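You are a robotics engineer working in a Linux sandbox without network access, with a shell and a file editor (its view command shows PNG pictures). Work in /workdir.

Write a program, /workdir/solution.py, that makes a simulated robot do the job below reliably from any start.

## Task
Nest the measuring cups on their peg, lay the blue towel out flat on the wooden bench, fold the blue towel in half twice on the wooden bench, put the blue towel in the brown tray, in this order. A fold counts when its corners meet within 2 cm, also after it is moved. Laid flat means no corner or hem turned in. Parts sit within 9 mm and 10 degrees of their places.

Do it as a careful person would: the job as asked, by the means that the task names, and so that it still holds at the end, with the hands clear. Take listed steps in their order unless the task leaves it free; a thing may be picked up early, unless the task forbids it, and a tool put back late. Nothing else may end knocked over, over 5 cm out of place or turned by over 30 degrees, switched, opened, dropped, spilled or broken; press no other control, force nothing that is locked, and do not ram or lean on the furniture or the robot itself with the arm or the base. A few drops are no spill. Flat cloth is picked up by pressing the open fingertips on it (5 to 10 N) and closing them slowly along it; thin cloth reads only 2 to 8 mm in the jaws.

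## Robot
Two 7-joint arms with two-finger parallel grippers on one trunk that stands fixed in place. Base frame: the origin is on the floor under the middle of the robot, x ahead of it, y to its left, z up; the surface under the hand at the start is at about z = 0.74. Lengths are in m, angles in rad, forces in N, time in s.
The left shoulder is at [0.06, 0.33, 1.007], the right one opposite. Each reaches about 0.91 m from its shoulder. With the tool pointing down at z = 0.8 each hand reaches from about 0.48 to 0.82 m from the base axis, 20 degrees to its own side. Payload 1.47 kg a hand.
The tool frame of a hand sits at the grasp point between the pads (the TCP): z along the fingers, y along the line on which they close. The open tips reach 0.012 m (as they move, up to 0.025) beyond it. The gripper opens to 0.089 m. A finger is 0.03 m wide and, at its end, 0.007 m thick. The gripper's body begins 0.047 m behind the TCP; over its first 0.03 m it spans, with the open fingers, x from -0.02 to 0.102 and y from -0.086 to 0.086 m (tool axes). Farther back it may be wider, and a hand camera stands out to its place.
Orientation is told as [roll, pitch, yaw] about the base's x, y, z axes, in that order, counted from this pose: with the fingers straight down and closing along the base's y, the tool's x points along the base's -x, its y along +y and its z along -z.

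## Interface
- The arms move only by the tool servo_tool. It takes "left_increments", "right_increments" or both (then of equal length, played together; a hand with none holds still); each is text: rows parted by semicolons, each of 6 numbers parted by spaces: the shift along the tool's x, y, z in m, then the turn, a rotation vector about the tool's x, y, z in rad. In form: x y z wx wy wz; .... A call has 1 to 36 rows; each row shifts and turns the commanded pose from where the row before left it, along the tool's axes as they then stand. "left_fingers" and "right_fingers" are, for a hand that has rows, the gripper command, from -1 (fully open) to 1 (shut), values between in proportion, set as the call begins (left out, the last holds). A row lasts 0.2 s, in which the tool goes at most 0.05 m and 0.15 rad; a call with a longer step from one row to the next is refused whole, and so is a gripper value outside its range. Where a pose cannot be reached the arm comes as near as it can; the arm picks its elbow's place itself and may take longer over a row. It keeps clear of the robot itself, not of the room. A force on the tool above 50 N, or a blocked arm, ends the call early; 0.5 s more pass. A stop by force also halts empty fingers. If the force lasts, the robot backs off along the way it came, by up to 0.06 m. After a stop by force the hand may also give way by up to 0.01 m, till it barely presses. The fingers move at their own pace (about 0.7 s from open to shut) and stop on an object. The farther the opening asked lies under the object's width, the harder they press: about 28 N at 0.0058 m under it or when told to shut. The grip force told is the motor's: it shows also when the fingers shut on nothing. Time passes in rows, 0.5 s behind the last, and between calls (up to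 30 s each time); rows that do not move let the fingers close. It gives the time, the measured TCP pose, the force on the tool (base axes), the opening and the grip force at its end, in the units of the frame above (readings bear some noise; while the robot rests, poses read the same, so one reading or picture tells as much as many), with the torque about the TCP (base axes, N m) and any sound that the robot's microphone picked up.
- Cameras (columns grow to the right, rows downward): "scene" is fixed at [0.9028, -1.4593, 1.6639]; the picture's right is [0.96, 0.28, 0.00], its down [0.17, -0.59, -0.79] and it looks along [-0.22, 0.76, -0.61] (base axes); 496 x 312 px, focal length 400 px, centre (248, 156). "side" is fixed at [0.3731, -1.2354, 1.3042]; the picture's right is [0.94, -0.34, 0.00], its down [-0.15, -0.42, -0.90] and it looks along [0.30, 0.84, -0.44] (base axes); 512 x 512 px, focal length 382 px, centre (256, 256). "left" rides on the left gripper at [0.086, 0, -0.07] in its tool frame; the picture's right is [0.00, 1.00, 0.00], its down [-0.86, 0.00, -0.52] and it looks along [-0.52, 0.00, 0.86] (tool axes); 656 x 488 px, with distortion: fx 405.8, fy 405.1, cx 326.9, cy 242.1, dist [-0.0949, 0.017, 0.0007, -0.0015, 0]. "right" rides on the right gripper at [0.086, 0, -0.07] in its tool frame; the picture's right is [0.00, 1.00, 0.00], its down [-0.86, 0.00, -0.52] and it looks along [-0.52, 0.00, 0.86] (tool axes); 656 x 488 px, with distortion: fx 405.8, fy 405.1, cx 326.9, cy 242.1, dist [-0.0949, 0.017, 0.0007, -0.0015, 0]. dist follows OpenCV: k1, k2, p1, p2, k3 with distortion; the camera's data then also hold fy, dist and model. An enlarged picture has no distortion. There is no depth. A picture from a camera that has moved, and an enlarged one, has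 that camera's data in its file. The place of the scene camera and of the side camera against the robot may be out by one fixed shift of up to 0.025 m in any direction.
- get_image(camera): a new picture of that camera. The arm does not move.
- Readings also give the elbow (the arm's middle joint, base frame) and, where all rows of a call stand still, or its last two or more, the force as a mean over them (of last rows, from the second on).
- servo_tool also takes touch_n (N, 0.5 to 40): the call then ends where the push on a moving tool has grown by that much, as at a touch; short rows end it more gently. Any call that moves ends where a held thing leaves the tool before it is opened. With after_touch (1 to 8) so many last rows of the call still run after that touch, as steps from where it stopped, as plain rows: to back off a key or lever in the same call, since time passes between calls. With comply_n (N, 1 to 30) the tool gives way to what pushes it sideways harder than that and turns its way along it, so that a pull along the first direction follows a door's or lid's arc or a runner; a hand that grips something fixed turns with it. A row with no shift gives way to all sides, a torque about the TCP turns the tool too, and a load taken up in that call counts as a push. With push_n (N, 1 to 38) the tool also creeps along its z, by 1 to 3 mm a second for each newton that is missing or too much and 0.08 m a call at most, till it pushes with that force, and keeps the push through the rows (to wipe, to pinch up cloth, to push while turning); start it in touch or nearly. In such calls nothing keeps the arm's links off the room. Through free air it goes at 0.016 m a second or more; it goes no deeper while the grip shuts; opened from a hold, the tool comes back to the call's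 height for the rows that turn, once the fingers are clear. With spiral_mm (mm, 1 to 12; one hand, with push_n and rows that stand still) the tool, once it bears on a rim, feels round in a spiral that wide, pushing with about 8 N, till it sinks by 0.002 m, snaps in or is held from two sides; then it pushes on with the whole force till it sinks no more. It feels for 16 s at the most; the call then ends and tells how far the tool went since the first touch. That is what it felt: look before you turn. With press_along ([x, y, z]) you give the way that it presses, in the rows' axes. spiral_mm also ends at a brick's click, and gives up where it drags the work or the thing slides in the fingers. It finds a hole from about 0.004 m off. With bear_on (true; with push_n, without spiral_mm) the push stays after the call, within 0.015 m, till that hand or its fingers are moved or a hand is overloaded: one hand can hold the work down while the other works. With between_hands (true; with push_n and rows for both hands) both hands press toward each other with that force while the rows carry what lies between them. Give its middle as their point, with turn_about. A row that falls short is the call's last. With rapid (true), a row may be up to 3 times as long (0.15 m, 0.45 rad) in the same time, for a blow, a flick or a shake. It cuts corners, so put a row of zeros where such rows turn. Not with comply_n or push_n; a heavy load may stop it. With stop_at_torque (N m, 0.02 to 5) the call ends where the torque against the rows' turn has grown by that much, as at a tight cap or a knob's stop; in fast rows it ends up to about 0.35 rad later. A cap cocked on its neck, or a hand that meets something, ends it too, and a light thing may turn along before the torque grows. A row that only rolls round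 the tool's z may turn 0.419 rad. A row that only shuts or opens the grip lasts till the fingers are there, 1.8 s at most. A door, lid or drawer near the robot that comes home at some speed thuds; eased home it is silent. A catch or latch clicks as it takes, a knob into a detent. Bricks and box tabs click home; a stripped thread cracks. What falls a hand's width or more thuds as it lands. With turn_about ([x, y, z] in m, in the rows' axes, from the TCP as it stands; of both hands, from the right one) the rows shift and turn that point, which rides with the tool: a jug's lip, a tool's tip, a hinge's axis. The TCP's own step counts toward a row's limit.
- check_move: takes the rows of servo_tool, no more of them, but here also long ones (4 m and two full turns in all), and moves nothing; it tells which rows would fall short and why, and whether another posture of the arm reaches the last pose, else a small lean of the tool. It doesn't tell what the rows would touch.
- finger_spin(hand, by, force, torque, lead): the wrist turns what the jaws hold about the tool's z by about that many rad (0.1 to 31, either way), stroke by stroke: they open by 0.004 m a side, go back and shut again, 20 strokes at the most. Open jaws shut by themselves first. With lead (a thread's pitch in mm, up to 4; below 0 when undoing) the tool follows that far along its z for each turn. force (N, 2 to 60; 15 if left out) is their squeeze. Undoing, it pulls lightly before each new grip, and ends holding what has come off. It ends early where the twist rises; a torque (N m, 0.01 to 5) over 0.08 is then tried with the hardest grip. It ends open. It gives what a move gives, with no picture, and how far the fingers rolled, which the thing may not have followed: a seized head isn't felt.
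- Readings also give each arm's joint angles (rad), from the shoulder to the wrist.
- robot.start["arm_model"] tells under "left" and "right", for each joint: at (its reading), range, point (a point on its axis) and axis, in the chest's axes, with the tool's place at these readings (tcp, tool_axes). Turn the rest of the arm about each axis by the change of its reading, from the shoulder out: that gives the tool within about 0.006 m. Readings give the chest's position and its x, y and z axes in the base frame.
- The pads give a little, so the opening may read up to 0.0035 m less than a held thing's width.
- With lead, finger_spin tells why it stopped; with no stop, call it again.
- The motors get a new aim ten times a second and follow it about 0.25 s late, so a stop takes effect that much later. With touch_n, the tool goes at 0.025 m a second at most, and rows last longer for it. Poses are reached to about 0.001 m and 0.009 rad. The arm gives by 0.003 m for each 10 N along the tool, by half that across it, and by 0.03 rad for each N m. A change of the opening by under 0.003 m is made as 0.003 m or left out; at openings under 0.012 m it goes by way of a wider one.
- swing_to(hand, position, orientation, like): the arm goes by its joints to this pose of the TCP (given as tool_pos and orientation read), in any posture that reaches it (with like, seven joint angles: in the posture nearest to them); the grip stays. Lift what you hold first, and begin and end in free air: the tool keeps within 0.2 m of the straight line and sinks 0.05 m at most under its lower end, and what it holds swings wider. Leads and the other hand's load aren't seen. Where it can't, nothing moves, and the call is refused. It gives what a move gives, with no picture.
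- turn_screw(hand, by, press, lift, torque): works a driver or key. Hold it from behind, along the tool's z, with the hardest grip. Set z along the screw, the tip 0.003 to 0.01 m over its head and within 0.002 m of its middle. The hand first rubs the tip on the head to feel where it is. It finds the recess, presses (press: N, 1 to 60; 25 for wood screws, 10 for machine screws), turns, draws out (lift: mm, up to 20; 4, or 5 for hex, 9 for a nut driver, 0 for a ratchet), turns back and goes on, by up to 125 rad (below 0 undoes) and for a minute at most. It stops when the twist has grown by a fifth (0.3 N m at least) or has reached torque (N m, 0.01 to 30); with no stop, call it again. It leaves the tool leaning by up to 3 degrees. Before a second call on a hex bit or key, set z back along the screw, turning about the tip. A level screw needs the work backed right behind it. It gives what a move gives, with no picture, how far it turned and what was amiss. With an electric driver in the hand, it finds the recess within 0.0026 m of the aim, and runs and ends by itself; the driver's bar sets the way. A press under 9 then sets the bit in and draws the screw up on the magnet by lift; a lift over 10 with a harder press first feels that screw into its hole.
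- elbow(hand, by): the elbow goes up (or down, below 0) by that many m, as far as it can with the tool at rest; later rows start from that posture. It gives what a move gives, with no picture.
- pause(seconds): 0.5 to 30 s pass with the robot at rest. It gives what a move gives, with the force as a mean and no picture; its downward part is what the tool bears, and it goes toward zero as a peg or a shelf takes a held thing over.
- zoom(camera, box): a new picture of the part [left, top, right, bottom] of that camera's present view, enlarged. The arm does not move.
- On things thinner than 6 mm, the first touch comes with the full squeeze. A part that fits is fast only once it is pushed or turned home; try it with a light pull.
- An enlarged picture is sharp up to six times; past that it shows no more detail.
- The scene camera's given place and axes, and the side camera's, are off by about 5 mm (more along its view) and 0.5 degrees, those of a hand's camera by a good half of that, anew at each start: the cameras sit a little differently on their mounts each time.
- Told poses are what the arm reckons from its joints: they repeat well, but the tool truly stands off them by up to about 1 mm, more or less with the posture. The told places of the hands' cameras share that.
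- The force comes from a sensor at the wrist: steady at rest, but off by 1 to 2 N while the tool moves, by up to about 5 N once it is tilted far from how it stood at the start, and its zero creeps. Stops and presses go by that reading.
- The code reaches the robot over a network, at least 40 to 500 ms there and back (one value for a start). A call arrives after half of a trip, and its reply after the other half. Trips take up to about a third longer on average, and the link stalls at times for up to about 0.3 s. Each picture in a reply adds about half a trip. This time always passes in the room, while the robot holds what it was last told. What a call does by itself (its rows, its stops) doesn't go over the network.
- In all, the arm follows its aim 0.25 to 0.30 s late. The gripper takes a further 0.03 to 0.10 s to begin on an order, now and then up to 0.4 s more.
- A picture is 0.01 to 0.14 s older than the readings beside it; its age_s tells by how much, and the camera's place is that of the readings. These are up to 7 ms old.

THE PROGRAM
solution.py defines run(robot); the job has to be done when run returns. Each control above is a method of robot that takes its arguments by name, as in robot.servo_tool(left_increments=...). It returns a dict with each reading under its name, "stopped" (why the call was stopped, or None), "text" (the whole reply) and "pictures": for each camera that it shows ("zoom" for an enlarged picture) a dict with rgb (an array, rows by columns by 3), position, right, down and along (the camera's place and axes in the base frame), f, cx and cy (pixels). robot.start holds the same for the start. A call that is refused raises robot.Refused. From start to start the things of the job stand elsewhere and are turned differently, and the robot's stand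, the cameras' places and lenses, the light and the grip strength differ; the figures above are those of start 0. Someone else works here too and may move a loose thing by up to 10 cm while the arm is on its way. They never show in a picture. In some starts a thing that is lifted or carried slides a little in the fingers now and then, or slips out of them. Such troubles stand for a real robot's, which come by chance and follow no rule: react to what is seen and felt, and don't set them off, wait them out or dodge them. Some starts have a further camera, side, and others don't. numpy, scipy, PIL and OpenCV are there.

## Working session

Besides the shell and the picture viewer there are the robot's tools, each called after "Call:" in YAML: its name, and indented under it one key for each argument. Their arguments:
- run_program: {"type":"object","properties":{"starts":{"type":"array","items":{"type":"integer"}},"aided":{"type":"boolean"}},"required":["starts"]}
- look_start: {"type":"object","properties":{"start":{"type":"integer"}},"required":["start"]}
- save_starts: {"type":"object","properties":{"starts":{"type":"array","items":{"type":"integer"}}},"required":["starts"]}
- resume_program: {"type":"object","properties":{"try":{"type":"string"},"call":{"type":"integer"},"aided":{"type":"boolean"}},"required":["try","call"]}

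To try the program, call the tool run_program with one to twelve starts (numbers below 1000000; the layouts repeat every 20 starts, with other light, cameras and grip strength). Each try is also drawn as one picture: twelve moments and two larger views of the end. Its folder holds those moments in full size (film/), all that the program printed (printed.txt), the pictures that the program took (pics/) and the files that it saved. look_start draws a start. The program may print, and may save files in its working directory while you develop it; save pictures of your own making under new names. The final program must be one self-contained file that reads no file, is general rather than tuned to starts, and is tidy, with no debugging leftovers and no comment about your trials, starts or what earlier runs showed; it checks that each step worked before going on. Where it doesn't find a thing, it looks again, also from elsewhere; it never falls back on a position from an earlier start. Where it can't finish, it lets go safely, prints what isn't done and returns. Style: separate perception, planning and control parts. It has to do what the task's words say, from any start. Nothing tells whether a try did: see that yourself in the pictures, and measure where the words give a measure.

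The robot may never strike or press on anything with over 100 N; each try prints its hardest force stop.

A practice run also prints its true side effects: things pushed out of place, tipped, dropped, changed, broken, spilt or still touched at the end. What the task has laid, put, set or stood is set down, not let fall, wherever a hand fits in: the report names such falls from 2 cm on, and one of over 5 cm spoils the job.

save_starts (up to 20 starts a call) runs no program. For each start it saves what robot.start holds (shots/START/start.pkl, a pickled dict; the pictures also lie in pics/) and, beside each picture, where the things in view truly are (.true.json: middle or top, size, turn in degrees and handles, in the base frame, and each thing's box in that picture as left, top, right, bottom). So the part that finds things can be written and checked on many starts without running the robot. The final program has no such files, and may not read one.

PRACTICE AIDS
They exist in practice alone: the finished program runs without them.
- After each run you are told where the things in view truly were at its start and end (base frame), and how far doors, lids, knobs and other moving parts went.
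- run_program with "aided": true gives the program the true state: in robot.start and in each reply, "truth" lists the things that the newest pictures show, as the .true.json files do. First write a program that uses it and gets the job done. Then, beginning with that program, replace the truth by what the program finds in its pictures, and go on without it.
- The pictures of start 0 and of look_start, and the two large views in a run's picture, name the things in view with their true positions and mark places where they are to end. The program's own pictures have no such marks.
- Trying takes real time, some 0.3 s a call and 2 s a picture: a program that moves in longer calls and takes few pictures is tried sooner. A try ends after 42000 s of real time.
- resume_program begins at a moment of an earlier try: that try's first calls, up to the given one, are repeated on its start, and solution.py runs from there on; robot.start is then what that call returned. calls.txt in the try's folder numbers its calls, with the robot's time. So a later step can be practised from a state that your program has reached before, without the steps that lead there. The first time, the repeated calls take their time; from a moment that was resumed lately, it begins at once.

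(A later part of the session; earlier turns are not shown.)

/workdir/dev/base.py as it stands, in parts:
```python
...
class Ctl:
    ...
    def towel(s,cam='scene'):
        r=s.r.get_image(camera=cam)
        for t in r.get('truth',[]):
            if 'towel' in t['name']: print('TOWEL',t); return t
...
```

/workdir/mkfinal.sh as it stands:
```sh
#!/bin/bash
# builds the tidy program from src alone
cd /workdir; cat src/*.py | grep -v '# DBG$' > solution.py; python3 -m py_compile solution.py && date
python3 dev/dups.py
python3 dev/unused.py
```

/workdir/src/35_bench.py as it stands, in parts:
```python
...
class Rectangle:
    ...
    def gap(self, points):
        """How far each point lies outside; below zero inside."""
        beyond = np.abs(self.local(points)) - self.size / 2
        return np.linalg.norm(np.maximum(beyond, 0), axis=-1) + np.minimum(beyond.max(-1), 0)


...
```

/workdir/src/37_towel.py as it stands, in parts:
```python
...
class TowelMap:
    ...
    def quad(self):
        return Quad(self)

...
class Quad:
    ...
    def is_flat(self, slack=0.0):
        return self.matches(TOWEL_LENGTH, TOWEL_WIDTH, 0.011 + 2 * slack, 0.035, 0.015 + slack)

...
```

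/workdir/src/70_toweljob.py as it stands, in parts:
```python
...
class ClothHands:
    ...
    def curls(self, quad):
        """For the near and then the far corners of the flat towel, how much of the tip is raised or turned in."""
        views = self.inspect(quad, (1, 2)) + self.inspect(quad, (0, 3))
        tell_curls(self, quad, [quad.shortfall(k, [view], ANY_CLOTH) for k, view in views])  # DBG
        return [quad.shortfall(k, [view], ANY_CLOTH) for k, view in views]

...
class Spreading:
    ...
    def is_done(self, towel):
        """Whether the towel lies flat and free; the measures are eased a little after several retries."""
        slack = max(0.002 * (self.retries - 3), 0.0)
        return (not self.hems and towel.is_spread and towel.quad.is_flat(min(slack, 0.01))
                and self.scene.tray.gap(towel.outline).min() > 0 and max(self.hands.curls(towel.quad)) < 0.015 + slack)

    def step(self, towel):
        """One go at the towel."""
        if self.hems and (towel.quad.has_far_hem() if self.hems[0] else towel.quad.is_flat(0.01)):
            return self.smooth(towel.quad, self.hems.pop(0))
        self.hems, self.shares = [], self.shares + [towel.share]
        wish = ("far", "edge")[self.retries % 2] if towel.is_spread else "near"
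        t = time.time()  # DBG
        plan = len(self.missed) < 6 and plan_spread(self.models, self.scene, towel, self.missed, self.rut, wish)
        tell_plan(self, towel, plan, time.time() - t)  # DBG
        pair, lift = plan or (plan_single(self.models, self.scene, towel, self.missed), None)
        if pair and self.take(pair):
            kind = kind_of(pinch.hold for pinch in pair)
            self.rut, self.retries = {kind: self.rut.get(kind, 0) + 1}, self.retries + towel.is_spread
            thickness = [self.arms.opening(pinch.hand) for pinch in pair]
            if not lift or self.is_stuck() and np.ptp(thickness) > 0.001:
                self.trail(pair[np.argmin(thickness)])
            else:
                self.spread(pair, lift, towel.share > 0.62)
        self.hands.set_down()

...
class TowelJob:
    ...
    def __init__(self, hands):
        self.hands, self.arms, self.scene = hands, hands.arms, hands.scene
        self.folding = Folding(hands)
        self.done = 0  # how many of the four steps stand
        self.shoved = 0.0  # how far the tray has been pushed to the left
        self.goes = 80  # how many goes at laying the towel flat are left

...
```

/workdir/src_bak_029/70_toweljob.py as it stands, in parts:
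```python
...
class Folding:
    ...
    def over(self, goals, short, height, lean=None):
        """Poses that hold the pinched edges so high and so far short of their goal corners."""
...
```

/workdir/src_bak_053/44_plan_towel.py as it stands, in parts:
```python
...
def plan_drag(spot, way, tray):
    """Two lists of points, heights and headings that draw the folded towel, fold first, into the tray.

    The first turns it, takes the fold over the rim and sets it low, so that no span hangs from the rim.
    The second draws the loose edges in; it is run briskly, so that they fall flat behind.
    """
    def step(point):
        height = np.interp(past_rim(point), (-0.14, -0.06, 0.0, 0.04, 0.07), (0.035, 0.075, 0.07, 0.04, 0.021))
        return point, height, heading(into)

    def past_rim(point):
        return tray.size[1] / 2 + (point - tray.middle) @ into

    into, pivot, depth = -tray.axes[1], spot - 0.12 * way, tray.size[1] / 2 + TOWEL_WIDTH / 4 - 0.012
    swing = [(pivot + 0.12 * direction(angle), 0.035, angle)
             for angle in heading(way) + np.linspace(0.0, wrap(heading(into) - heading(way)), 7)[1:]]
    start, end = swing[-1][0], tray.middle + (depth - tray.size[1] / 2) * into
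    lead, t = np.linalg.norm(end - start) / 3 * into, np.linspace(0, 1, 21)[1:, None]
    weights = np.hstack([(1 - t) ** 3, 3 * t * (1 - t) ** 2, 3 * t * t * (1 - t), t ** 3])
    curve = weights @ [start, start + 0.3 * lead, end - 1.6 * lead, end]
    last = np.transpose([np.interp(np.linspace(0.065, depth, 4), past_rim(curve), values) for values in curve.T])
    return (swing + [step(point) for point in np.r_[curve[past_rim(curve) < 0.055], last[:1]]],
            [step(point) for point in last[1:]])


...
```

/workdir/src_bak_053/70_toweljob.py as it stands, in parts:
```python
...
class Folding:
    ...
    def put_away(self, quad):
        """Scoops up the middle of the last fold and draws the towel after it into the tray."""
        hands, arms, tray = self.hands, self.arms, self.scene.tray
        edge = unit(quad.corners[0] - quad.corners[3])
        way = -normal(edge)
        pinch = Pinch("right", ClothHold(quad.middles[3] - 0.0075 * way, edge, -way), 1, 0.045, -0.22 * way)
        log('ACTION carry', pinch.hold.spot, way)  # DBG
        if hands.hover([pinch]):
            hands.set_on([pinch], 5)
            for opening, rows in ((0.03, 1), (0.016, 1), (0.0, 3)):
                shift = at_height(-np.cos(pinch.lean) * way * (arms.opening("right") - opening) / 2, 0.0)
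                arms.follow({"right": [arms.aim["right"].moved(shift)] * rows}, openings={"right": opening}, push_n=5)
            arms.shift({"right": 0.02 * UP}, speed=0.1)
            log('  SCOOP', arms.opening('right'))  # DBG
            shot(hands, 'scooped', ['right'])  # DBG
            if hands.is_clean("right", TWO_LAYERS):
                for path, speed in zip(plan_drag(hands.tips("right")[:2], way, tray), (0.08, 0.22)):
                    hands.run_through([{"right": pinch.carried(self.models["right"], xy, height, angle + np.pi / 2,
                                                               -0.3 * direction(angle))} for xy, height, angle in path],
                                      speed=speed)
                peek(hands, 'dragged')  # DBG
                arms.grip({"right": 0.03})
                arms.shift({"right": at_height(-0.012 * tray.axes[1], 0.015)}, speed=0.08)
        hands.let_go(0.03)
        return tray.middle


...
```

```bash
cd /workdir; cp src_bak_053/44_plan_towel.py src_bak_053/70_toweljob.py src/; python3 - <<'E'
p='src/44_plan_towel.py'; s=open(p).read()
s=s.replace("""    The first turns it, takes the fold over the rim and sets it low, so that no span hangs from the rim.
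    The second draws the loose edges in; it is run briskly, so that they fall flat behind.
""","""    The first turns it, takes the fold over the rim and sets it low, so that no span hangs from the rim.
    The second draws the loose edges in; it has to be run slowly, or the rim flicks the top layer over.
""")
open(p,'w').write(s)
p='src/70_toweljob.py'; s=open(p).read()
s=s.replace("(0.08, 0.22)):","(0.08, 0.02)):")
s=s.replace("self.goes = 80 ","self.goes = 120 ")
old=s[s.index('        """Whether the towel lies flat and free;'):s.index('    def step(self, towel):')]
new='''        """Whether the towel lies flat and free; the measures are eased a little after several retries.

        The far corners have to lie flatter than the near ones, as they will be hidden in the folded towel.
        """
        slack = max(0.002 * (self.retries - 3), 0.0)
        return (not self.hems and towel.is_spread and towel.quad.is_flat(min(slack, 0.01))
                and self.scene.tray.gap(towel.outline).min() > 0
                and max(self.hands.curls(towel.quad) - np.repeat([0.015, 0.009], 2)) < slack)

'''
s=s.replace(old,new)
open(p,'w').write(s)
E
cat > dev/force.py <<'E'
CAP = [1150]
E
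./mkfinal.sh; timeout 500 python3 dev/fake.py 1 2>&1 | tail -5; ./mkt.sh dev/force.py; timeout 500 python3 dev/fake.py -1 2>&1 | tail -5; grep -E "^(ATTEMPT|RESULT|ACTION|END|BROKE)" tmp/fake_start1/log.txt | head -20; awk 'length>120' src/* | grep -v DBG; diff src/70_toweljob.py src_bak_047/70_toweljob.py
```

```text
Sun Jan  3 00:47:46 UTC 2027
2600 lines; over 130 wide: 0 over 120: 0
The job is done.
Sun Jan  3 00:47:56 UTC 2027
The job is done.
ATTEMPT 0 lane -0.028 width 0.545 [0.481 0.012] 0.0
ACTION hem -0.96 best -0.99 ['', ''] faces [-1, -1] lean [np.float64(0.0), np.float64(0.0)] took 0.3
ACTION smooth far [array([121.,   0.]), array([121.,   0.])]
ACTION smooth near [array([-5., -1.]), array([-5.,  1.])]
ACTION fold1
RESULT 1 -> 2 t=127 blue short [3, 3] tray 0.00
ACTION fold2
RESULT 2 -> 3 t=174 blue short [2] tray 0.00
ACTION carry [ 0.519 -0.03 ] [1. 0.]
RESULT 3 -> 4 t=213 blue short [2] tray 1.00
END () t=216
162,165c162
<         """Whether the towel lies flat and free; the measures are eased a little after several retries.
< 
<         The far corners have to lie flatter than the near ones, as they will be hidden in the folded towel.
<         """
---
>         """Whether the towel lies flat and free; the measures are eased a little after several retries."""
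168,169c165
<                 and self.scene.tray.gap(towel.outline).min() > 0
<                 and max(self.hands.curls(towel.quad) - np.repeat([0.015, 0.009], 2)) < slack)
---
>                 and self.scene.tray.gap(towel.outline).min() > 0 and max(self.hands.curls(towel.quad)) < 0.015 + slack)
357,360c353,355
<                 for path, speed in zip(plan_drag(hands.tips("right")[:2], way, tray), (0.08, 0.02)):
<                     hands.run_through([{"right": pinch.carried(self.models["right"], xy, height, angle + np.pi / 2,
<                                                                -0.3 * direction(angle))} for xy, height, angle in path],
<                                       speed=speed)
---
>                 poses = [pinch.carried(self.models["right"], xy, height, angle + np.pi / 2, -0.3 * direction(angle))
>                          for xy, height, angle in plan_drag(hands.tips("right")[:2], way, tray)]
>                 hands.run_through([{"right": pose} for pose in poses], speed=0.08)
371c366
<     ATTEMPTS = 8
---
>     ATTEMPTS, GOES = 6, 40
379d373
<         self.goes = 120  # how many goes at laying the towel flat are left
385c379
<             self.attempt(0.001 * min(attempt, 3))
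---
>             self.attempt(0.001 * attempt)
431c425
<         while self.goes:
---
>         for _ in range(self.GOES):
437d430
<             self.goes -= 1
```

```bash
cd /workdir; ls runs | tail -14; grep -n "^CAP\|^FORCE\|(0.08, 0.02)\|np.repeat(\[0.015" solution.py; python3 -m py_compile solution.py && echo ok
```

```text
051_start101
052_start101
053_start112
053_start113
053_start114
053_start115
053_start116
053_start117
053_start118
053_start119
053_start120
053_start121
053_start122
053_start123
2273:                and max(self.hands.curls(towel.quad) - np.repeat([0.015, 0.009], 2)) < slack)
2461:                for path, speed in zip(plan_drag(hands.tips("right")[:2], way, tray), (0.08, 0.02)):
2821:FORCE = {}
2859:CAP = [1500]
2860:CAP = [1150]
ok
```

Call:
run_program:
  starts: [124,125,126,127,128,129,130,131,132,133,134,135]
  aided: true

```text
start 124: the program ran to its end; ended at 656 s after 323 calls; force stops 0; side effects: none; picture: runs/054_start124/film.png
truly, at the start (base frame, m): teal measuring cup middle [0.352, 0.195, 0.784], turned -29.0 degrees; yellow measuring cup middle [0.383, 0.382, 0.772], turned 137.0 degrees; pink measuring cup middle [0.511, 0.243, 0.772], turned 173.0 degrees; orange measuring cup middle [0.641, 0.103, 0.757], turned 31.0 degrees; white measuring cup middle [0.627, 0.387, 0.772], turned 152.0 degrees; blue towel middle [0.422, -0.187, 0.761], its own corners [[0.538, -0.233, 0.743], [0.421, -0.117, 0.759], [0.437, -0.127, 0.774], [0.382, -0.307, 0.761]], 26% lying open; wooden bench top [0.615, -0.11, 0.74], turned -90.0 degrees; linen tray top [0.398, -0.419, 0.746], turned -80.0 degrees; cup board middle [0.466, 0.288, 0.746], turned -97.0 degrees; brown tray middle [0.398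, -0.419, 0.757], turned -80.0 degrees
truly, at the end (base frame, m): teal measuring cup middle [0.352, 0.194, 0.784], turned -29.0 degrees; yellow measuring cup middle [0.35, 0.19, 0.777], turned -29.0 degrees; pink measuring cup middle [0.348, 0.187, 0.782], turned -29.0 degrees; orange measuring cup middle [0.347, 0.184, 0.787], turned -29.0 degrees; white measuring cup middle [0.347, 0.182, 0.792], turned -29.0 degrees; blue towel middle [0.398, -0.435, 0.75], its own corners [[0.282, -0.369, 0.749], [0.285, -0.37, 0.747], [0.281, -0.373, 0.752], [0.279, -0.369, 0.75]], 26% lying open; wooden bench top [0.615, -0.11, 0.74], turned -90.0 degrees; linen tray top [0.399, -0.427, 0.746], turned -80.0 degrees; brown tray middle [0.399, -0.427, 0.757], turned -80.0 degrees; cup board middle [0.466, 0.288, 0.746], turned -97.0 degrees
The job is done.

start 125: the program ran to its end; ended at 843 s after 413 calls; force stops 0; side effects: none; picture: runs/054_start125/film.png
truly, at the start (base frame, m): teal measuring cup middle [0.367, 0.225, 0.784], turned -28.0 degrees; yellow measuring cup middle [0.42, 0.469, 0.772], turned 180.0 degrees; pink measuring cup middle [0.514, 0.297, 0.772], turned 175.0 degrees; orange measuring cup middle [0.704, 0.246, 0.757], turned 71.0 degrees; white measuring cup middle [0.582, 0.455, 0.772], turned 111.0 degrees; blue towel middle [0.445, -0.039, 0.761], its own corners [[0.532, -0.132, 0.741], [0.459, 0.016, 0.741], [0.516, 0.082, 0.755], [0.341, -0.14, 0.741]], 29% lying open; wooden bench top [0.615, -0.06, 0.74], turned -90.0 degrees; linen tray top [0.395, -0.432, 0.746], turned -91.0 degrees; cup board middle [0.468, 0.34, 0.746], turned -95.0 degrees
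truly, at the end (base frame, m): teal measuring cup middle [0.367, 0.225, 0.784], turned -28.0 degrees; yellow measuring cup middle [0.364, 0.221, 0.777], turned -29.0 degrees; pink measuring cup middle [0.363, 0.217, 0.782], turned -28.0 degrees; orange measuring cup middle [0.361, 0.216, 0.787], turned -27.0 degrees; white measuring cup middle [0.359, 0.213, 0.792], turned -28.0 degrees; blue towel middle [0.397, -0.44, 0.75], its own corners [[0.509, -0.37, 0.752], [0.504, -0.358, 0.75], [0.502, -0.36, 0.748], [0.5, -0.359, 0.747]], 26% lying open; wooden bench top [0.615, -0.06, 0.74], turned -90.0 degrees; linen tray top [0.395, -0.436, 0.746], turned -91.0 degrees; brown tray middle [0.395, -0.436, 0.757], turned -91.0 degrees; cup board middle [0.468, 0.34, 0.746], turned -95.0 degrees
The job is done.

start 126: the program ran to its end; ended at 871 s after 387 calls; force stops 0; side effects: none; picture: runs/054_start126/film.png
truly, at the start (base frame, m): teal measuring cup middle [0.335, 0.226, 0.784], turned -100.0 degrees; yellow measuring cup middle [0.357, 0.465, 0.764], turned 147.0 degrees; pink measuring cup middle [0.499, 0.286, 0.772], turned -178.0 degrees; orange measuring cup middle [0.682, 0.187, 0.757], turned 66.0 degrees; white measuring cup middle [0.595, 0.387, 0.772], turned -168.0 degrees; blue towel middle [0.434, -0.12, 0.762], its own corners [[0.552, -0.184, 0.741], [0.424, -0.073, 0.741], [0.46, -0.072, 0.774], [0.405, -0.251, 0.742]], 26% lying open; wooden bench top [0.615, -0.06, 0.74], turned -90.0 degrees; linen tray top [0.427, -0.435, 0.746], turned -88.0 degrees; cup board middle [0.448, 0.323, 0.746], turned -88.0 degrees
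truly, at the end (base frame, m): teal measuring cup middle [0.335, 0.228, 0.784], turned -101.0 degrees; yellow measuring cup middle [0.332, 0.23, 0.777], turned -99.0 degrees; pink measuring cup middle [0.327, 0.23, 0.782], turned -100.0 degrees; orange measuring cup middle [0.324, 0.23, 0.787], turned -101.0 degrees; white measuring cup middle [0.321, 0.23, 0.792], turned -102.0 degrees; blue towel middle [0.426, -0.446, 0.75], its own corners [[0.318, -0.368, 0.748], [0.316, -0.369, 0.747], [0.317, -0.368, 0.751], [0.319, -0.367, 0.749]], 25% lying open; wooden bench top [0.615, -0.06, 0.74], turned -90.0 degrees; linen tray top [0.428, -0.44, 0.746], turned -88.0 degrees; brown tray middle [0.428, -0.44, 0.757], turned -88.0 degrees; cup board middle [0.448, 0.323, 0.746], turned -88.0 degrees
The job is done.

start 127: the program ran to its end; ended at 1163 s after 486 calls; force stops 0; side effects: none; picture: runs/054_start127/film.png
truly, at the start (base frame, m): teal measuring cup middle [0.349, 0.186, 0.784], turned -88.0 degrees; yellow measuring cup middle [0.309, 0.345, 0.772], turned 79.0 degrees; pink measuring cup middle [0.494, 0.211, 0.772], turned -178.0 degrees; orange measuring cup middle [0.645, 0.116, 0.765], turned -14.0 degrees; white measuring cup middle [0.565, 0.346, 0.772], turned 81.0 degrees; blue towel middle [0.412, -0.041, 0.763], its own corners [[0.502, -0.13, 0.741], [0.436, 0.02, 0.756], [0.459, 0.0, 0.789], [0.355, -0.161, 0.741]], 24% lying open; wooden bench top [0.615, -0.11, 0.74], turned -90.0 degrees; linen tray top [0.434, -0.468, 0.746], turned -91.0 degrees; cup board middle [0.443, 0.248, 0.746], turned -88.0 degrees
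truly, at the end (base frame, m): teal measuring cup middle [0.351, 0.188, 0.784], turned -87.0 degrees; yellow measuring cup middle [0.346, 0.188, 0.777], turned -87.0 degrees; pink measuring cup middle [0.343, 0.187, 0.782], turned -87.0 degrees; orange measuring cup middle [0.34, 0.186, 0.787], turned -87.0 degrees; white measuring cup middle [0.337, 0.186, 0.792], turned -88.0 degrees; blue towel middle [0.329, -0.084, 0.72], its own corners [[0.207, -0.25, 0.607], [0.521, -0.236, 0.754], [0.535, 0.083, 0.741], [0.205, 0.072, 0.616]], 71% lying open; wooden bench top [0.615, -0.11, 0.74], turned -90.0 degrees; linen tray top [0.434, -0.471, 0.746], turned -91.0 degrees; brown tray middle [0.434, -0.471, 0.757], turned -91.0 degrees; cup board middle [0.444, 0.251, 0.746], turned -87.0 degrees
Broke off: RuntimeError('time cap')
Not done: put the towel in the tray.

start 128: the program ran to its end; ended at 1013 s after 489 calls; force stops 0; side effects: none; picture: runs/054_start128/film.png
truly, at the start (base frame, m): teal measuring cup middle [0.385, 0.244, 0.784], turned -91.0 degrees; yellow measuring cup middle [0.339, 0.403, 0.772], turned 116.0 degrees; pink measuring cup middle [0.518, 0.217, 0.772], turned -180.0 degrees; orange measuring cup middle [0.739, 0.286, 0.76], turned 86.0 degrees; white measuring cup middle [0.579, 0.368, 0.772], turned 114.0 degrees; blue towel middle [0.522, -0.045, 0.761], its own corners [[0.639, -0.107, 0.741], [0.522, 0.001, 0.741], [0.564, 0.016, 0.757], [0.427, -0.171, 0.742]], 30% lying open; wooden bench top [0.665, -0.06, 0.74], turned -90.0 degrees; linen tray top [0.46, -0.446, 0.746], turned -95.0 degrees; cup board middle [0.483, 0.301, 0.746], turned -91.0 degrees
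truly, at the end (base frame, m): teal measuring cup middle [0.385, 0.244, 0.784], turned -91.0 degrees; yellow measuring cup middle [0.38, 0.244, 0.777], turned -91.0 degrees; pink measuring cup middle [0.378, 0.244, 0.782], turned -91.0 degrees; orange measuring cup middle [0.374, 0.244, 0.787], turned -91.0 degrees; white measuring cup middle [0.371, 0.243, 0.792], turned -91.0 degrees; blue towel middle [0.465, -0.459, 0.75], its own corners [[0.575, -0.383, 0.761], [0.573, -0.381, 0.75], [0.577, -0.382, 0.748], [0.573, -0.385, 0.747]], 26% lying open; wooden bench top [0.665, -0.06, 0.74], turned -90.0 degrees; linen tray top [0.459, -0.452, 0.746], turned -95.0 degrees; brown tray middle [0.459, -0.452, 0.757], turned -95.0 degrees; cup board middle [0.483, 0.301, 0.746], turned -91.0 degrees
The job is done.

start 129: the program ran to its end; ended at 1185 s after 596 calls; force stops 0; side effects: none; picture: runs/054_start129/film.png
truly, at the start (base frame, m): teal measuring cup middle [0.313, 0.208, 0.784], turned -72.0 degrees; yellow measuring cup middle [0.353, 0.383, 0.772], turned -106.0 degrees; pink measuring cup middle [0.5, 0.227, 0.772], turned 177.0 degrees; orange measuring cup middle [0.645, 0.184, 0.772], turned 65.0 degrees; white measuring cup middle [0.531, 0.425, 0.759], turned -168.0 degrees; blue towel middle [0.495, -0.078, 0.762], its own corners [[0.562, -0.194, 0.741], [0.517, -0.029, 0.741], [0.559, -0.059, 0.788], [0.37, -0.167, 0.741]], 29% lying open; wooden bench top [0.615, -0.11, 0.74], turned -90.0 degrees; linen tray top [0.407, -0.401, 0.746], turned -79.0 degrees; cup board middle [0.452, 0.268, 0.746], turned -93.0 degrees; brown tray middle [0.407, -0.401, 0.757], turned -79.0 degrees
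truly, at the end (base frame, m): teal measuring cup middle [0.313, 0.208, 0.784], turned -72.0 degrees; yellow measuring cup middle [0.309, 0.207, 0.777], turned -72.0 degrees; pink measuring cup middle [0.306, 0.206, 0.782], turned -73.0 degrees; orange measuring cup middle [0.303, 0.204, 0.787], turned -72.0 degrees; white measuring cup middle [0.3, 0.204, 0.792], turned -72.0 degrees; blue towel middle [0.35, -0.073, 0.729], its own corners [[0.208, 0.102, 0.646], [0.574, 0.077, 0.741], [0.553, -0.251, 0.741], [0.2, -0.218, 0.632]], 80% lying open; wooden bench top [0.615, -0.11, 0.74], turned -90.0 degrees; linen tray top [0.408, -0.408, 0.746], turned -79.0 degrees; brown tray middle [0.408, -0.408, 0.757], turned -79.0 degrees; cup board middle [0.452, 0.268, 0.746], turned -93.0 degrees
Broke off: RuntimeError('time cap')
Not done: put the towel in the tray.

start 130: the program ran to its end; ended at 1173 s after 548 calls; force stops 0; side effects: none; picture: runs/054_start130/film.png
truly, at the start (base frame, m): teal measuring cup middle [0.348, 0.191, 0.784], turned 13.0 degrees; yellow measuring cup middle [0.253, 0.378, 0.772], turned -159.0 degrees; pink measuring cup middle [0.49, 0.242, 0.772], turned -178.0 degrees; orange measuring cup middle [0.651, 0.225, 0.762], turned 150.0 degrees; white measuring cup middle [0.445, 0.413, 0.772], turned 175.0 degrees; blue towel middle [0.452, -0.116, 0.761], its own corners [[0.57, -0.157, 0.741], [0.447, -0.048, 0.748], [0.479, -0.055, 0.776], [0.417, -0.251, 0.742]], 26% lying open; wooden bench top [0.615, -0.11, 0.74], turned -90.0 degrees; linen tray top [0.425, -0.45, 0.746], turned -79.0 degrees; cup board middle [0.439, 0.279, 0.746], turned -88.0 degrees
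truly, at the end (base frame, m): teal measuring cup middle [0.346, 0.19, 0.784], turned 11.0 degrees; yellow measuring cup middle [0.346, 0.185, 0.777], turned 11.0 degrees; pink measuring cup middle [0.347, 0.182, 0.782], turned 11.0 degrees; orange measuring cup middle [0.345, 0.18, 0.787], turned 13.0 degrees; white measuring cup middle [0.344, 0.178, 0.792], turned 14.0 degrees; blue towel middle [0.536, -0.131, 0.746], its own corners [[0.653, -0.339, 0.742], [0.664, 0.051, 0.745], [0.361, 0.071, 0.741], [0.513, -0.254, 0.741]], 65% lying open; wooden bench top [0.615, -0.11, 0.74], turned -90.0 degrees; linen tray top [0.426, -0.456, 0.746], turned -79.0 degrees; brown tray middle [0.426, -0.456, 0.757], turned -79.0 degrees; cup board middle [0.439, 0.279, 0.746], turned -88.0 degrees
Broke off: RuntimeError('time cap')
Not done: put the towel in the tray.

start 131: the program ran to its end; ended at 778 s after 392 calls; force stops 0; side effects: none; picture: runs/054_start131/film.png
truly, at the start (base frame, m): teal measuring cup middle [0.38, 0.239, 0.784], turned -95.0 degrees; yellow measuring cup middle [0.357, 0.411, 0.772], turned 110.0 degrees; pink measuring cup middle [0.547, 0.182, 0.772], turned -36.0 degrees; orange measuring cup middle [0.685, 0.122, 0.756], turned 25.0 degrees; white measuring cup middle [0.564, 0.385, 0.772], turned 65.0 degrees; blue towel middle [0.438, -0.072, 0.76], its own corners [[0.534, -0.13, 0.765], [0.435, -0.024, 0.744], [0.473, -0.025, 0.756], [0.366, -0.194, 0.741]], 27% lying open; wooden bench top [0.665, -0.06, 0.74], turned -90.0 degrees; linen tray top [0.474, -0.368, 0.746], turned -69.0 degrees; cup board middle [0.482, 0.288, 0.746], turned -95.0 degrees; brown tray middle [0.474, -0.368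, 0.757], turned -69.0 degrees
truly, at the end (base frame, m): teal measuring cup middle [0.383, 0.242, 0.784], turned -94.0 degrees; yellow measuring cup middle [0.378, 0.241, 0.777], turned -94.0 degrees; pink measuring cup middle [0.375, 0.242, 0.782], turned -94.0 degrees; orange measuring cup middle [0.372, 0.243, 0.787], turned -93.0 degrees; white measuring cup middle [0.369, 0.242, 0.792], turned -93.0 degrees; blue towel middle [0.475, -0.366, 0.749], its own corners [[0.549, -0.255, 0.752], [0.549, -0.251, 0.751], [0.547, -0.253, 0.749], [0.547, -0.254, 0.747]], 26% lying open; wooden bench top [0.665, -0.06, 0.74], turned -90.0 degrees; linen tray top [0.473, -0.366, 0.746], turned -69.0 degrees; brown tray middle [0.473, -0.366, 0.757], turned -69.0 degrees; cup board middle [0.483, 0.293, 0.746], turned -94.0 degrees
The job is done.

start 132: the program ran to its end; ended at 1155 s after 502 calls; force stops 0; side effects: none; picture: runs/054_start132/film.png
truly, at the start (base frame, m): teal measuring cup middle [0.353, 0.239, 0.784], turned -90.0 degrees; yellow measuring cup middle [0.31, 0.406, 0.772], turned -144.0 degrees; pink measuring cup middle [0.5, 0.258, 0.772], turned 180.0 degrees; orange measuring cup middle [0.695, 0.173, 0.76], turned 103.0 degrees; white measuring cup middle [0.497, 0.416, 0.772], turned -168.0 degrees; blue towel middle [0.445, -0.128, 0.759], its own corners [[0.539, -0.214, 0.741], [0.456, -0.071, 0.741], [0.518, -0.058, 0.756], [0.326, -0.213, 0.741]], 30% lying open; wooden bench top [0.615, -0.11, 0.74], turned -90.0 degrees; linen tray top [0.419, -0.492, 0.746], turned -83.0 degrees; cup board middle [0.45, 0.297, 0.746], turned -90.0 degrees
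truly, at the end (base frame, m): teal measuring cup middle [0.353, 0.239, 0.784], turned -90.0 degrees; yellow measuring cup middle [0.348, 0.238, 0.777], turned -90.0 degrees; pink measuring cup middle [0.345, 0.239, 0.782], turned -90.0 degrees; orange measuring cup middle [0.342, 0.239, 0.787], turned -90.0 degrees; white measuring cup middle [0.34, 0.238, 0.792], turned -90.0 degrees; blue towel middle [0.502, 0.074, 0.752], its own corners [[0.599, 0.156, 0.741], [0.282, 0.065, 0.742], [0.467, 0.047, 0.742], [0.712, 0.091, 0.759]], 35% lying open; wooden bench top [0.615, -0.11, 0.74], turned -90.0 degrees; linen tray top [0.419, -0.492, 0.746], turned -83.0 degrees; brown tray middle [0.419, -0.492, 0.757], turned -83.0 degrees; cup board middle [0.45, 0.297, 0.746], turned -90.0 degrees
Broke off: RuntimeError('time cap')
Not done: lay the towel flat, fold the towel in half, fold it in half again, put the towel in the tray.

start 133: the program ran to its end; ended at 749 s after 321 calls; force stops 0; side effects: none; picture: runs/054_start133/film.png
truly, at the start (base frame, m): teal measuring cup middle [0.373, 0.189, 0.784], turned -83.0 degrees; yellow measuring cup middle [0.335, 0.376, 0.772], turned -141.0 degrees; pink measuring cup middle [0.505, 0.226, 0.772], turned -173.0 degrees; orange measuring cup middle [0.685, 0.184, 0.76], turned 51.0 degrees; white measuring cup middle [0.617, 0.324, 0.772], turned 81.0 degrees; blue towel middle [0.371, -0.082, 0.761], its own corners [[0.462, -0.164, 0.741], [0.386, -0.009, 0.741], [0.412, -0.04, 0.768], [0.274, -0.188, 0.741]], 25% lying open; wooden bench top [0.615, -0.11, 0.74], turned -90.0 degrees; linen tray top [0.397, -0.45, 0.746], turned -85.0 degrees; cup board middle [0.451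, 0.259, 0.746], turned -83.0 degrees; brown tray middle [0.397, -0.45, 0.757], turned -85.0 degrees
truly, at the end (base frame, m): teal measuring cup middle [0.373, 0.189, 0.784], turned -83.0 degrees; yellow measuring cup middle [0.368, 0.189, 0.777], turned -84.0 degrees; pink measuring cup middle [0.365, 0.187, 0.782], turned -83.0 degrees; orange measuring cup middle [0.362, 0.187, 0.787], turned -85.0 degrees; white measuring cup middle [0.359, 0.187, 0.792], turned -85.0 degrees; blue towel middle [0.398, -0.465, 0.75], its own corners [[0.29, -0.386, 0.749], [0.285, -0.394, 0.747], [0.287, -0.392, 0.751], [0.289, -0.386, 0.751]], 26% lying open; wooden bench top [0.615, -0.11, 0.74], turned -90.0 degrees; linen tray top [0.398, -0.457, 0.746], turned -86.0 degrees; brown tray middle [0.398, -0.457, 0.757], turned -86.0 degrees; cup board middle [0.451, 0.259, 0.746], turned -83.0 degrees
The job is done.

start 134: the program ran to its end; ended at 605 s after 334 calls; force stops 0; side effects: none; picture: runs/054_start134/film.png
truly, at the start (base frame, m): teal measuring cup middle [0.343, 0.305, 0.784], turned -72.0 degrees; yellow measuring cup middle [0.362, 0.467, 0.772], turned -85.0 degrees; pink measuring cup middle [0.521, 0.374, 0.772], turned -175.0 degrees; orange measuring cup middle [0.712, 0.319, 0.757], turned 94.0 degrees; white measuring cup middle [0.614, 0.516, 0.772], turned 83.0 degrees; blue towel middle [0.398, -0.031, 0.759], its own corners [[0.521, -0.051, 0.741], [0.394, 0.033, 0.758], [0.424, 0.053, 0.765], [0.324, -0.177, 0.741]], 32% lying open; wooden bench top [0.615, 0.04, 0.74], turned -90.0 degrees; linen tray top [0.425, -0.35, 0.746], turned -65.0 degrees; cup board middle [0.468, 0.408, 0.746], turned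 -85.0 degrees
truly, at the end (base frame, m): teal measuring cup middle [0.343, 0.304, 0.784], turned -72.0 degrees; yellow measuring cup middle [0.338, 0.303, 0.777], turned -71.0 degrees; pink measuring cup middle [0.336, 0.301, 0.782], turned -72.0 degrees; orange measuring cup middle [0.332, 0.301, 0.787], turned -72.0 degrees; white measuring cup middle [0.329, 0.299, 0.792], turned -72.0 degrees; blue towel middle [0.431, -0.358, 0.749], its own corners [[0.306, -0.32, 0.749], [0.305, -0.321, 0.747], [0.3, -0.323, 0.751], [0.301, -0.322, 0.75]], 26% lying open; wooden bench top [0.615, 0.04, 0.74], turned -90.0 degrees; linen tray top [0.427, -0.354, 0.746], turned -65.0 degrees; brown tray middle [0.427, -0.354, 0.757], turned -65.0 degrees; cup board middle [0.468, 0.408, 0.746], turned -85.0 degrees
The job is done.

start 135: the program ran to its end; ended at 1164 s after 592 calls; force stops 0; side effects: none; picture: runs/054_start135/film.png
truly, at the start (base frame, m): teal measuring cup middle [0.371, 0.284, 0.784], turned -77.0 degrees; yellow measuring cup middle [0.339, 0.459, 0.772], turned -125.0 degrees; pink measuring cup middle [0.528, 0.322, 0.772], turned -134.0 degrees; orange measuring cup middle [0.702, 0.328, 0.757], turned 111.0 degrees; white measuring cup middle [0.527, 0.509, 0.772], turned 163.0 degrees; blue towel middle [0.467, 0.046, 0.76], its own corners [[0.565, -0.033, 0.742], [0.468, 0.096, 0.741], [0.508, 0.103, 0.761], [0.375, -0.062, 0.742]], 28% lying open; wooden bench top [0.615, -0.01, 0.74], turned -90.0 degrees; linen tray top [0.402, -0.382, 0.746], turned -79.0 degrees; cup board middle [0.451, 0.362, 0.746], turned -77.0 degrees
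truly, at the end (base frame, m): teal measuring cup middle [0.37, 0.283, 0.784], turned -77.0 degrees; yellow measuring cup middle [0.366, 0.283, 0.777], turned -77.0 degrees; pink measuring cup middle [0.363, 0.282, 0.782], turned -76.0 degrees; orange measuring cup middle [0.36, 0.281, 0.787], turned -76.0 degrees; white measuring cup middle [0.357, 0.281, 0.792], turned -76.0 degrees; blue towel middle [0.477, -0.005, 0.741], its own corners [[0.246, -0.171, 0.744], [0.699, -0.169, 0.751], [0.709, 0.157, 0.742], [0.252, 0.163, 0.741]], 100% lying open; wooden bench top [0.615, -0.01, 0.74], turned -90.0 degrees; linen tray top [0.402, -0.382, 0.746], turned -79.0 degrees; brown tray middle [0.402, -0.382, 0.757], turned -79.0 degrees; cup board middle [0.451, 0.362, 0.746], turned -77.0 degrees
Broke off: RuntimeError('time cap')
Not done: fold the towel in half, fold it in half again, put the towel in the tray.
```

```bash
cd /workdir; for d in runs/054_start*; do echo == $d; grep -E "^(ATTEMPT|RESULT|ERR tray|ERR fold2|CAPPED|CUPS|  CURLS|  SCOOP)" $d/log.txt | sed 's/ | q1.*//' | cut -c1-150; done; python3 tmp/carry2.py 054; python3 tmp/f2.py 054 | cut -c1-200
```

```text
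== runs/054_start124
CUPS True
ATTEMPT 0 lane -0.091 width 0.390 [ 0.481 -0.086] 0.1
  CURLS [0, 6, 1, 12] call 178 
  CURLS [3, 8, 0, 6] call 225 
RESULT 1 -> 2 t=522 blue short [9, 11] tray 0.00
ERR fold2 pairs [-7. -5.  2.] [-2. -3. -2.] max4 11 flat4 11 top 0.756 [[-3, 0, 2], [4, 5, 0], [0, -1, 5], [-2, -4, 3]]
RESULT 2 -> 3 t=610 blue short [11] tray 0.00
  SCOOP 0.0044
ERR tray pairs [-3.  1.  2.] [-2.  4. -2.] max4 7 flat4 6 top 0.763 [[0, 1, 8], [3, 0, 6], [-1, -3, 11], [-3, 1, 9]]
RESULT 3 -> 4 t=652 blue short [9] tray 0.91
== runs/054_start125
CUPS True
ATTEMPT 0 lane -0.090 width 0.451 [ 0.481 -0.07 ] 0.0
  CURLS [6, 2, 7, 4] call 326 
RESULT 1 -> 2 t=724 white short [6, 6] tray 0.00
ERR fold2 pairs [6. 3. 1.] [ 6. -4. -1.] max4 11 flat4 11 top 0.755 [[2, 5, 4], [-4, 2, 3], [-2, -1, 1], [4, -5, 0]]
RESULT 2 -> 3 t=796 white short [7] tray 0.00
  SCOOP 0.0048
ERR tray pairs [  5. -12.   2.] [-2.  1. -1.] max4 15 flat4 14 top 0.765 [[5, -8, 11], [0, 4, 9], [-2, 2, 7], [-4, 3, 6]]
RESULT 3 -> 4 t=839 white short [15] tray 1.00
== runs/054_start126
CUPS True
ATTEMPT 0 lane -0.081 width 0.474 [ 0.478 -0.051] 0.0
  CURLS [2, 5, 0, 24] call 192 
  CURLS [3, 7, 11, 7] call 237 
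  CURLS [3, 4, 8, 7] call 303 
RESULT 1 -> 2 t=742 blue short [9, 12] tray 0.00
ERR fold2 pairs [-13.   3.  -1.] [-2.  4. -1.] max4 16 flat4 16 top 0.756 [[-3, 1, 0], [10, -2, 1], [-3, -1, 2], [-5, 3, 1]]
RESULT 2 -> 3 t=820 blue short [9] tray 0.00
  SCOOP 0.0044
ERR tray pairs [2. 1. 1.] [ 2.  1. -2.] max4 4 flat4 4 top 0.762 [[1, 0, 7], [-2, -1, 6], [-1, 0, 10], [2, 1, 8]]
RESULT 3 -> 4 t=866 blue short [6] tray 0.98
== runs/054_start127
CUPS True
ATTEMPT 0 lane -0.116 width 0.474 [ 0.484 -0.086] 0.0
  CURLS [19, 1, 0, 6] call 278 
  CURLS [4, 1, 4, 1] call 322 
RESULT 1 -> 2 t=838 white short [6, 3] tray 0.00
ERR fold2 pairs [ 7. -6.  1.] [10.  0.  0.] max4 16 flat4 14 top 0.758 [[1, -2, 9], [-6, 5, 8], [-3, -2, 0], [7, -2, 0]]
RESULT 2 -> 3 t=920 white short [7] tray 0.00
  SCOOP 0.0049
ERR tray pairs [-26. -24. -21.] [-2. -8.  0.] max4 41 flat4 38 top 0.772 [[-12, -22, 10], [14, 2, 31], [0, 14, 9], [-2, 6, 9]]
RESULT 3 -> 0 t=968 white short [30] tray 0.90
ATTEMPT 1 lane -0.116 width 0.474 [ 0.484 -0.086] 0.0
CAPPED
== runs/054_start128
CUPS True
ATTEMPT 0 lane -0.074 width 0.499 [ 0.532 -0.034] 0.0
  CURLS [1, 3, 2, 5] call 403 
RESULT 1 -> 2 t=894 white short [4, 6] tray 0.00
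ERR fold2 pairs [0. 0. 9.] [ 7. -4. -1.] max4 14 flat4 9 top 0.756 [[-3, -2, 11], [-3, -2, 2], [-1, 4, 1], [6, 0, 0]]
RESULT 2 -> 3 t=964 white short [6] tray 0.00
  SCOOP 0.0046
ERR tray pairs [ 2. -2. 11.] [-4. -3. -1.] max4 14 flat4 5 top 0.763 [[0, 0, 20], [-2, 2, 9], [2, 1, 7], [-2, -2, 6]]
RESULT 3 -> 4 t=1010 white short [6] tray 0.91
== runs/054_start129
CUPS True
ATTEMPT 0 lane -0.059 width 0.407 [ 0.481 -0.059] 0.0
  CURLS [4, 6, 3, 4] call 234 
RESULT 1 -> 2 t=491 white short [5, 7] tray 0.00
ERR fold2 pairs [8. 1. 1.] [ 3. -5. -1.] max4 11 flat4 11 top 0.755 [[2, 2, 3], [-6, 1, 2], [1, 2, 1], [4, -3, 0]]
RESULT 2 -> 3 t=556 white short [9] tray 0.00
  SCOOP 0.0048
ERR tray pairs [  5. -12.   1.] [-3.  0. -1.] max4 13 flat4 13 top 0.766 [[4, -8, 10], [-1, 5, 9], [-1, 2, 7], [-4, 2, 6]]
RESULT 3 -> 0 t=592 white short [13] tray 0.79
ATTEMPT 1 lane -0.060 width 0.408 [ 0.481 -0.06 ] 0.0
CAPPED
== runs/054_start130
CUPS True
ATTEMPT 0 lane -0.105 width 0.415 [ 0.478 -0.105] 0.0
  CURLS [2, 9, 0, 10] call 283 
  CURLS [5, 14, 4, 4] call 324 
RESULT 1 -> 2 t=746 blue short [9, 15] tray 0.00
ERR fold2 pairs [-22.   4.   0.] [-6.  1. -7.] max4 22 flat4 22 top 0.761 [[-7, 0, 0], [15, -4, 0], [0, 2, 9], [-6, 3, 2]]
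RESULT 2 -> 3 t=824 blue short [14] tray 0.00
  SCOOP 0.0035
ERR tray pairs [2. 0. 2.] [ 2.  2. -7.] max4 10 flat4 5 top 0.762 [[-1, -1, 8], [-3, -1, 6], [1, -1, 16], [3, 1, 9]]
RESULT 3 -> 0 t=866 blue short [5] tray 0.79
ATTEMPT 1 lane -0.105 width 0.415 [ 0.478 -0.105] 0.0
CAPPED
== runs/054_start131
CUPS True
ATTEMPT 0 lane -0.044 width 0.408 [ 0.532 -0.044] 0.0
  CURLS [6, 0, 12, 1] call 256 
  CURLS [5, 0, 6, 3] call 299 
RESULT 1 -> 2 t=650 white short [5, 7] tray 0.00
ERR fold2 pairs [4. 0. 2.] [8. 1. 0.] max4 10 flat4 10 top 0.754 [[0, 2, 4], [-4, 2, 2], [-2, -2, 1], [6, -1, 1]]
RESULT 2 -> 3 t=716 white short [6] tray 0.00
  SCOOP 0.0056
ERR tray pairs [ 0. -3.  2.] [ 0. -1. -2.] max4 5 flat4 4 top 0.761 [[1, -1, 11], [1, 2, 9], [-1, 0, 8], [-1, -1, 6]]
RESULT 3 -> 4 t=759 white short [6] tray 1.00
== runs/054_start132
CUPS True
ATTEMPT 0 lane -0.095 width 0.533 [ 0.481 -0.055] 0.0
  CURLS [5, 16, 4, 1] call 340 
  CURLS [10, 16, 6, 0] call 407 
CAPPED
== runs/054_start133
CUPS True
ATTEMPT 0 lane -0.101 width 0.450 [ 0.478 -0.081] 0.0
  CURLS [2, 8, 1, 19] call 182 
  CURLS [2, 6, 1, 7] call 225 
RESULT 1 -> 2 t=599 blue short [9, 11] tray 0.00
ERR fold2 pairs [-16.  13.  -1.] [-2.  5.  0.] max4 21 flat4 21 top 0.759 [[-5, 7, 0], [11, -6, 1], [-2, -3, 1], [-4, 2, 1]]
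RESULT 2 -> 3 t=695 blue short [12] tray 0.00
  SCOOP 0.006
ERR tray pairs [5. 8. 2.] [2. 6. 0.] max4 10 flat4 9 top 0.762 [[2, 4, 8], [-3, -4, 6], [-1, -2, 10], [1, 4, 10]]
RESULT 3 -> 4 t=744 blue short [9] tray 0.90
== runs/054_start134
CUPS True
ATTEMPT 0 lane 0.030 width 0.432 [0.481 0.04 ] 0.0
  CURLS [2, 6, 3, 16] call 205 
  CURLS [1, 6, 2, 4] call 249 
RESULT 1 -> 2 t=499 blue short [6, 11] tray 0.00
ERR fold2 pairs [-6.  2.  0.] [ 2.  0. -3.] max4 12 flat4 11 top 0.756 [[1, 3, 0], [7, 1, 0], [-5, -2, 3], [-3, -2, 0]]
RESULT 2 -> 3 t=562 blue short [8] tray 0.00
  SCOOP 0.0048
ERR tray pairs [1. 1. 2.] [ 1.  1. -1.] max4 7 flat4 7 top 0.761 [[3, 2, 8], [2, 1, 6], [-3, -2, 10], [-2, -1, 9]]
RESULT 3 -> 4 t=601 blue short [6] tray 0.92
== runs/054_start135
CUPS True
ATTEMPT 0 lane -0.017 width 0.451 [0.481 0.003] 0.0
  CURLS [8, 19, 1, 2] call 356 
  CURLS [7, 20, 15, 0] call 420 
  CURLS [16, 7, 1, 1] call 464 
RESULT 1 -> 0 t=960 blue short [25, 12] tray 0.00
ATTEMPT 1 lane -0.017 width 0.451 [0.481 0.003] 0.0
  CURLS [7, 9, 18, 0] call 562 
CAPPED
054_start134 A0 t= 601 side -1 sc 4.8 theta  -1.0  end [-142.   99.] top moved [4. 2.] bottom moved [-7. -1.] max4 12 ->  7  trayang 0.44 dx 20
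054_start128 A0 t=1010 side +1 sc 4.6 theta   3.4  end [-137.  106.] top moved [2. 3.] bottom moved [-4. -1.] max4 14 -> 14  trayang -0.08 dx 3
054_start124 A0 t= 652 side -1 sc 4.4 theta   4.0  end [-135.  107.] top moved [1. 1.] bottom moved [-6.  1.] max4 11 ->  7  trayang 0.17 dx -8
054_start125 A0 t= 839 side +1 sc 4.8 theta   4.2  end [-138.  105.] top moved [6. 1.] bottom moved [-7.  2.] max4 11 -> 15  trayang -0.02 dx -13
054_start126 A0 t= 866 side -1 sc 4.4 theta   4.8  end [-137.  106.] top moved [-0. -2.] bottom moved [-12.  -3.] max4 16 ->  4  trayang 0.04 dx 24
054_start133 A0 t= 744 side -1 sc 6.0 theta   5.1  end [-138.  103.] top moved [-7. -7.] bottom moved [ 4. -5.] max4 21 -> 10  trayang 0.08 dx -3
054_start130 A0 t= 866 side -1 sc 3.5 theta   5.4  end [-129.  104.] top moved [-6.  1.] bottom moved [-21.  -4.] max4 22 -> 10  trayang 0.19 dx 23
054_start131 A0 t= 759 side +1 sc 5.6 theta   5.5  end [-137.  109.] top moved [-1. -2.] bottom moved [-8. -1.] max4 10 ->  5  trayang 0.36 dx 27
054_start127 A0 t= 968 side -1 sc 4.9 theta   6.2  end [-132.  110.] top moved [25. 15.] bottom moved [-9.  5.] max4 16 -> 41  trayang -0.01 dx 24
054_start129 A0 t= 592 side +1 sc 4.8 theta  13.2  end [-117.  131.] top moved [7. 2.] bottom moved [-6.  1.] max4 11 -> 13  trayang 0.20 dx 1
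054s124 A0 >3 s11 m 11 #2 cue+1/+1 skew   3.5 cl2.8/4.8 cp4.4        cu 3/ 0/ 6/ 8 pk 3 H -11,  2,54|  -4,  2,44|   0, -3,45|  14, -1,58| F   1,  0, 5|  -1, -3, 3|  -2,  0, 2|   5,  5, 0|
054s125 A0 >3 s 7 m 11 #0 cue-1/-1 skew  -1.5 cl4.1 cp4.8        cu 2/ 4/ 7/ 6 pk 3 H -35, -5,62|   4, -5,54|  12,  4,52|  21,  6,58| F   2, -4, 4|  -4, -1, 3|  -2,  1, 1|   4,  5, 0|
054s126 A0 >3 s 9 m 16 #2 cue+1/+1 skew   4.5 cl3.6 cp4.4        cu 3/ 8/ 7/ 4 pk 3 H -10,  6,56|   4,  4,50|   2, -5,48|   5, -6,60| F   0, -1, 2|  -2,  3, 1|   0,  1, 0|  13, -2, 1|
054s127 A0 >3 s 7 m 16 #0 cue+1/+1 skew   3.0 cl4.2 cp4.9        cu 4/ 4/ 1/ 1 pk 3 H -14, -3,57| -15, -2,54|  15,  1,47|  15,  3,55| F   2,  0, 9|  -5,  6, 8|  -2,  0, 0|   8,  0, 0|
054s128 A0 >3 s 6 m 14 #0 cue-1/-1 skew  -4.0 cl4.6 cp4.6        cu 3/ 5/ 2/ 1 pk 3 H -14,  5,55|   2,  4,49|   5, -4,47|   6, -4,56| F  -1,  1,11|  -1,  1, 2|   1, -4, 1|   8, -1, 0|
054s129 A0 >3 s 9 m 11 #0 cue-1/-1 skew   0.0 cl4.1 cp4.8        cu 6/ 4/ 3/ 4 pk 3 H -18, -3,60|  -9, -7,49|   9,  2,50|  19,  7,52| F   0,  0, 3|  -7,  0, 2|   0,  0, 1|   2,  4, 0|
054s130 A0 >3 s14 m 22 #2 cue+1/+1 skew   6.0 cl4.1 cp6.7/5.7    cu 5/ 4/ 4/14 pk 3 H -22,  4,59|   3,  7,41|   8, -1,35|  10,-10,59| F   3,  1, 9|  -3,  2, 2|  -4, -1, 0|  18, -4, 0|
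054s131 A0 >3 s 6 m 10 #0 cue-1/-1 skew  -1.5 cl4.0 cp4.8        cu 0/ 3/ 6/ 5 pk 3 H  -9,  2,56|  -5, -7,48|   2,  0,46|  12,  3,53| F   1, -1, 4|  -3, -1, 2|  -1,  2, 1|   7,  1, 1|
054s133 A0 >3 s12 m 21 #2 cue+1/+1 skew   3.5 cl2.3/4.0 cp4.8        cu 2/ 1/ 7/ 6 pk 3 H -10,  4,53|  -7, -1,47|   8, -3,47|   9, -1,56| F   1, -2, 1|  -1,  2, 1|  -2,  7, 0|  14, -5, 1|
054s134 A0 >3 s 8 m 12 #2 cue+1/+1 skew   4.0 cl4.0 cp4.3        cu 1/ 2/ 4/ 6 pk 3 H -16,  1,56|  -9, -1,47|   4, -4,49|  22,  4,54| F  -3, -1, 3|  -1, -1, 0|   1,  3, 0|   7,  1, 0|
```

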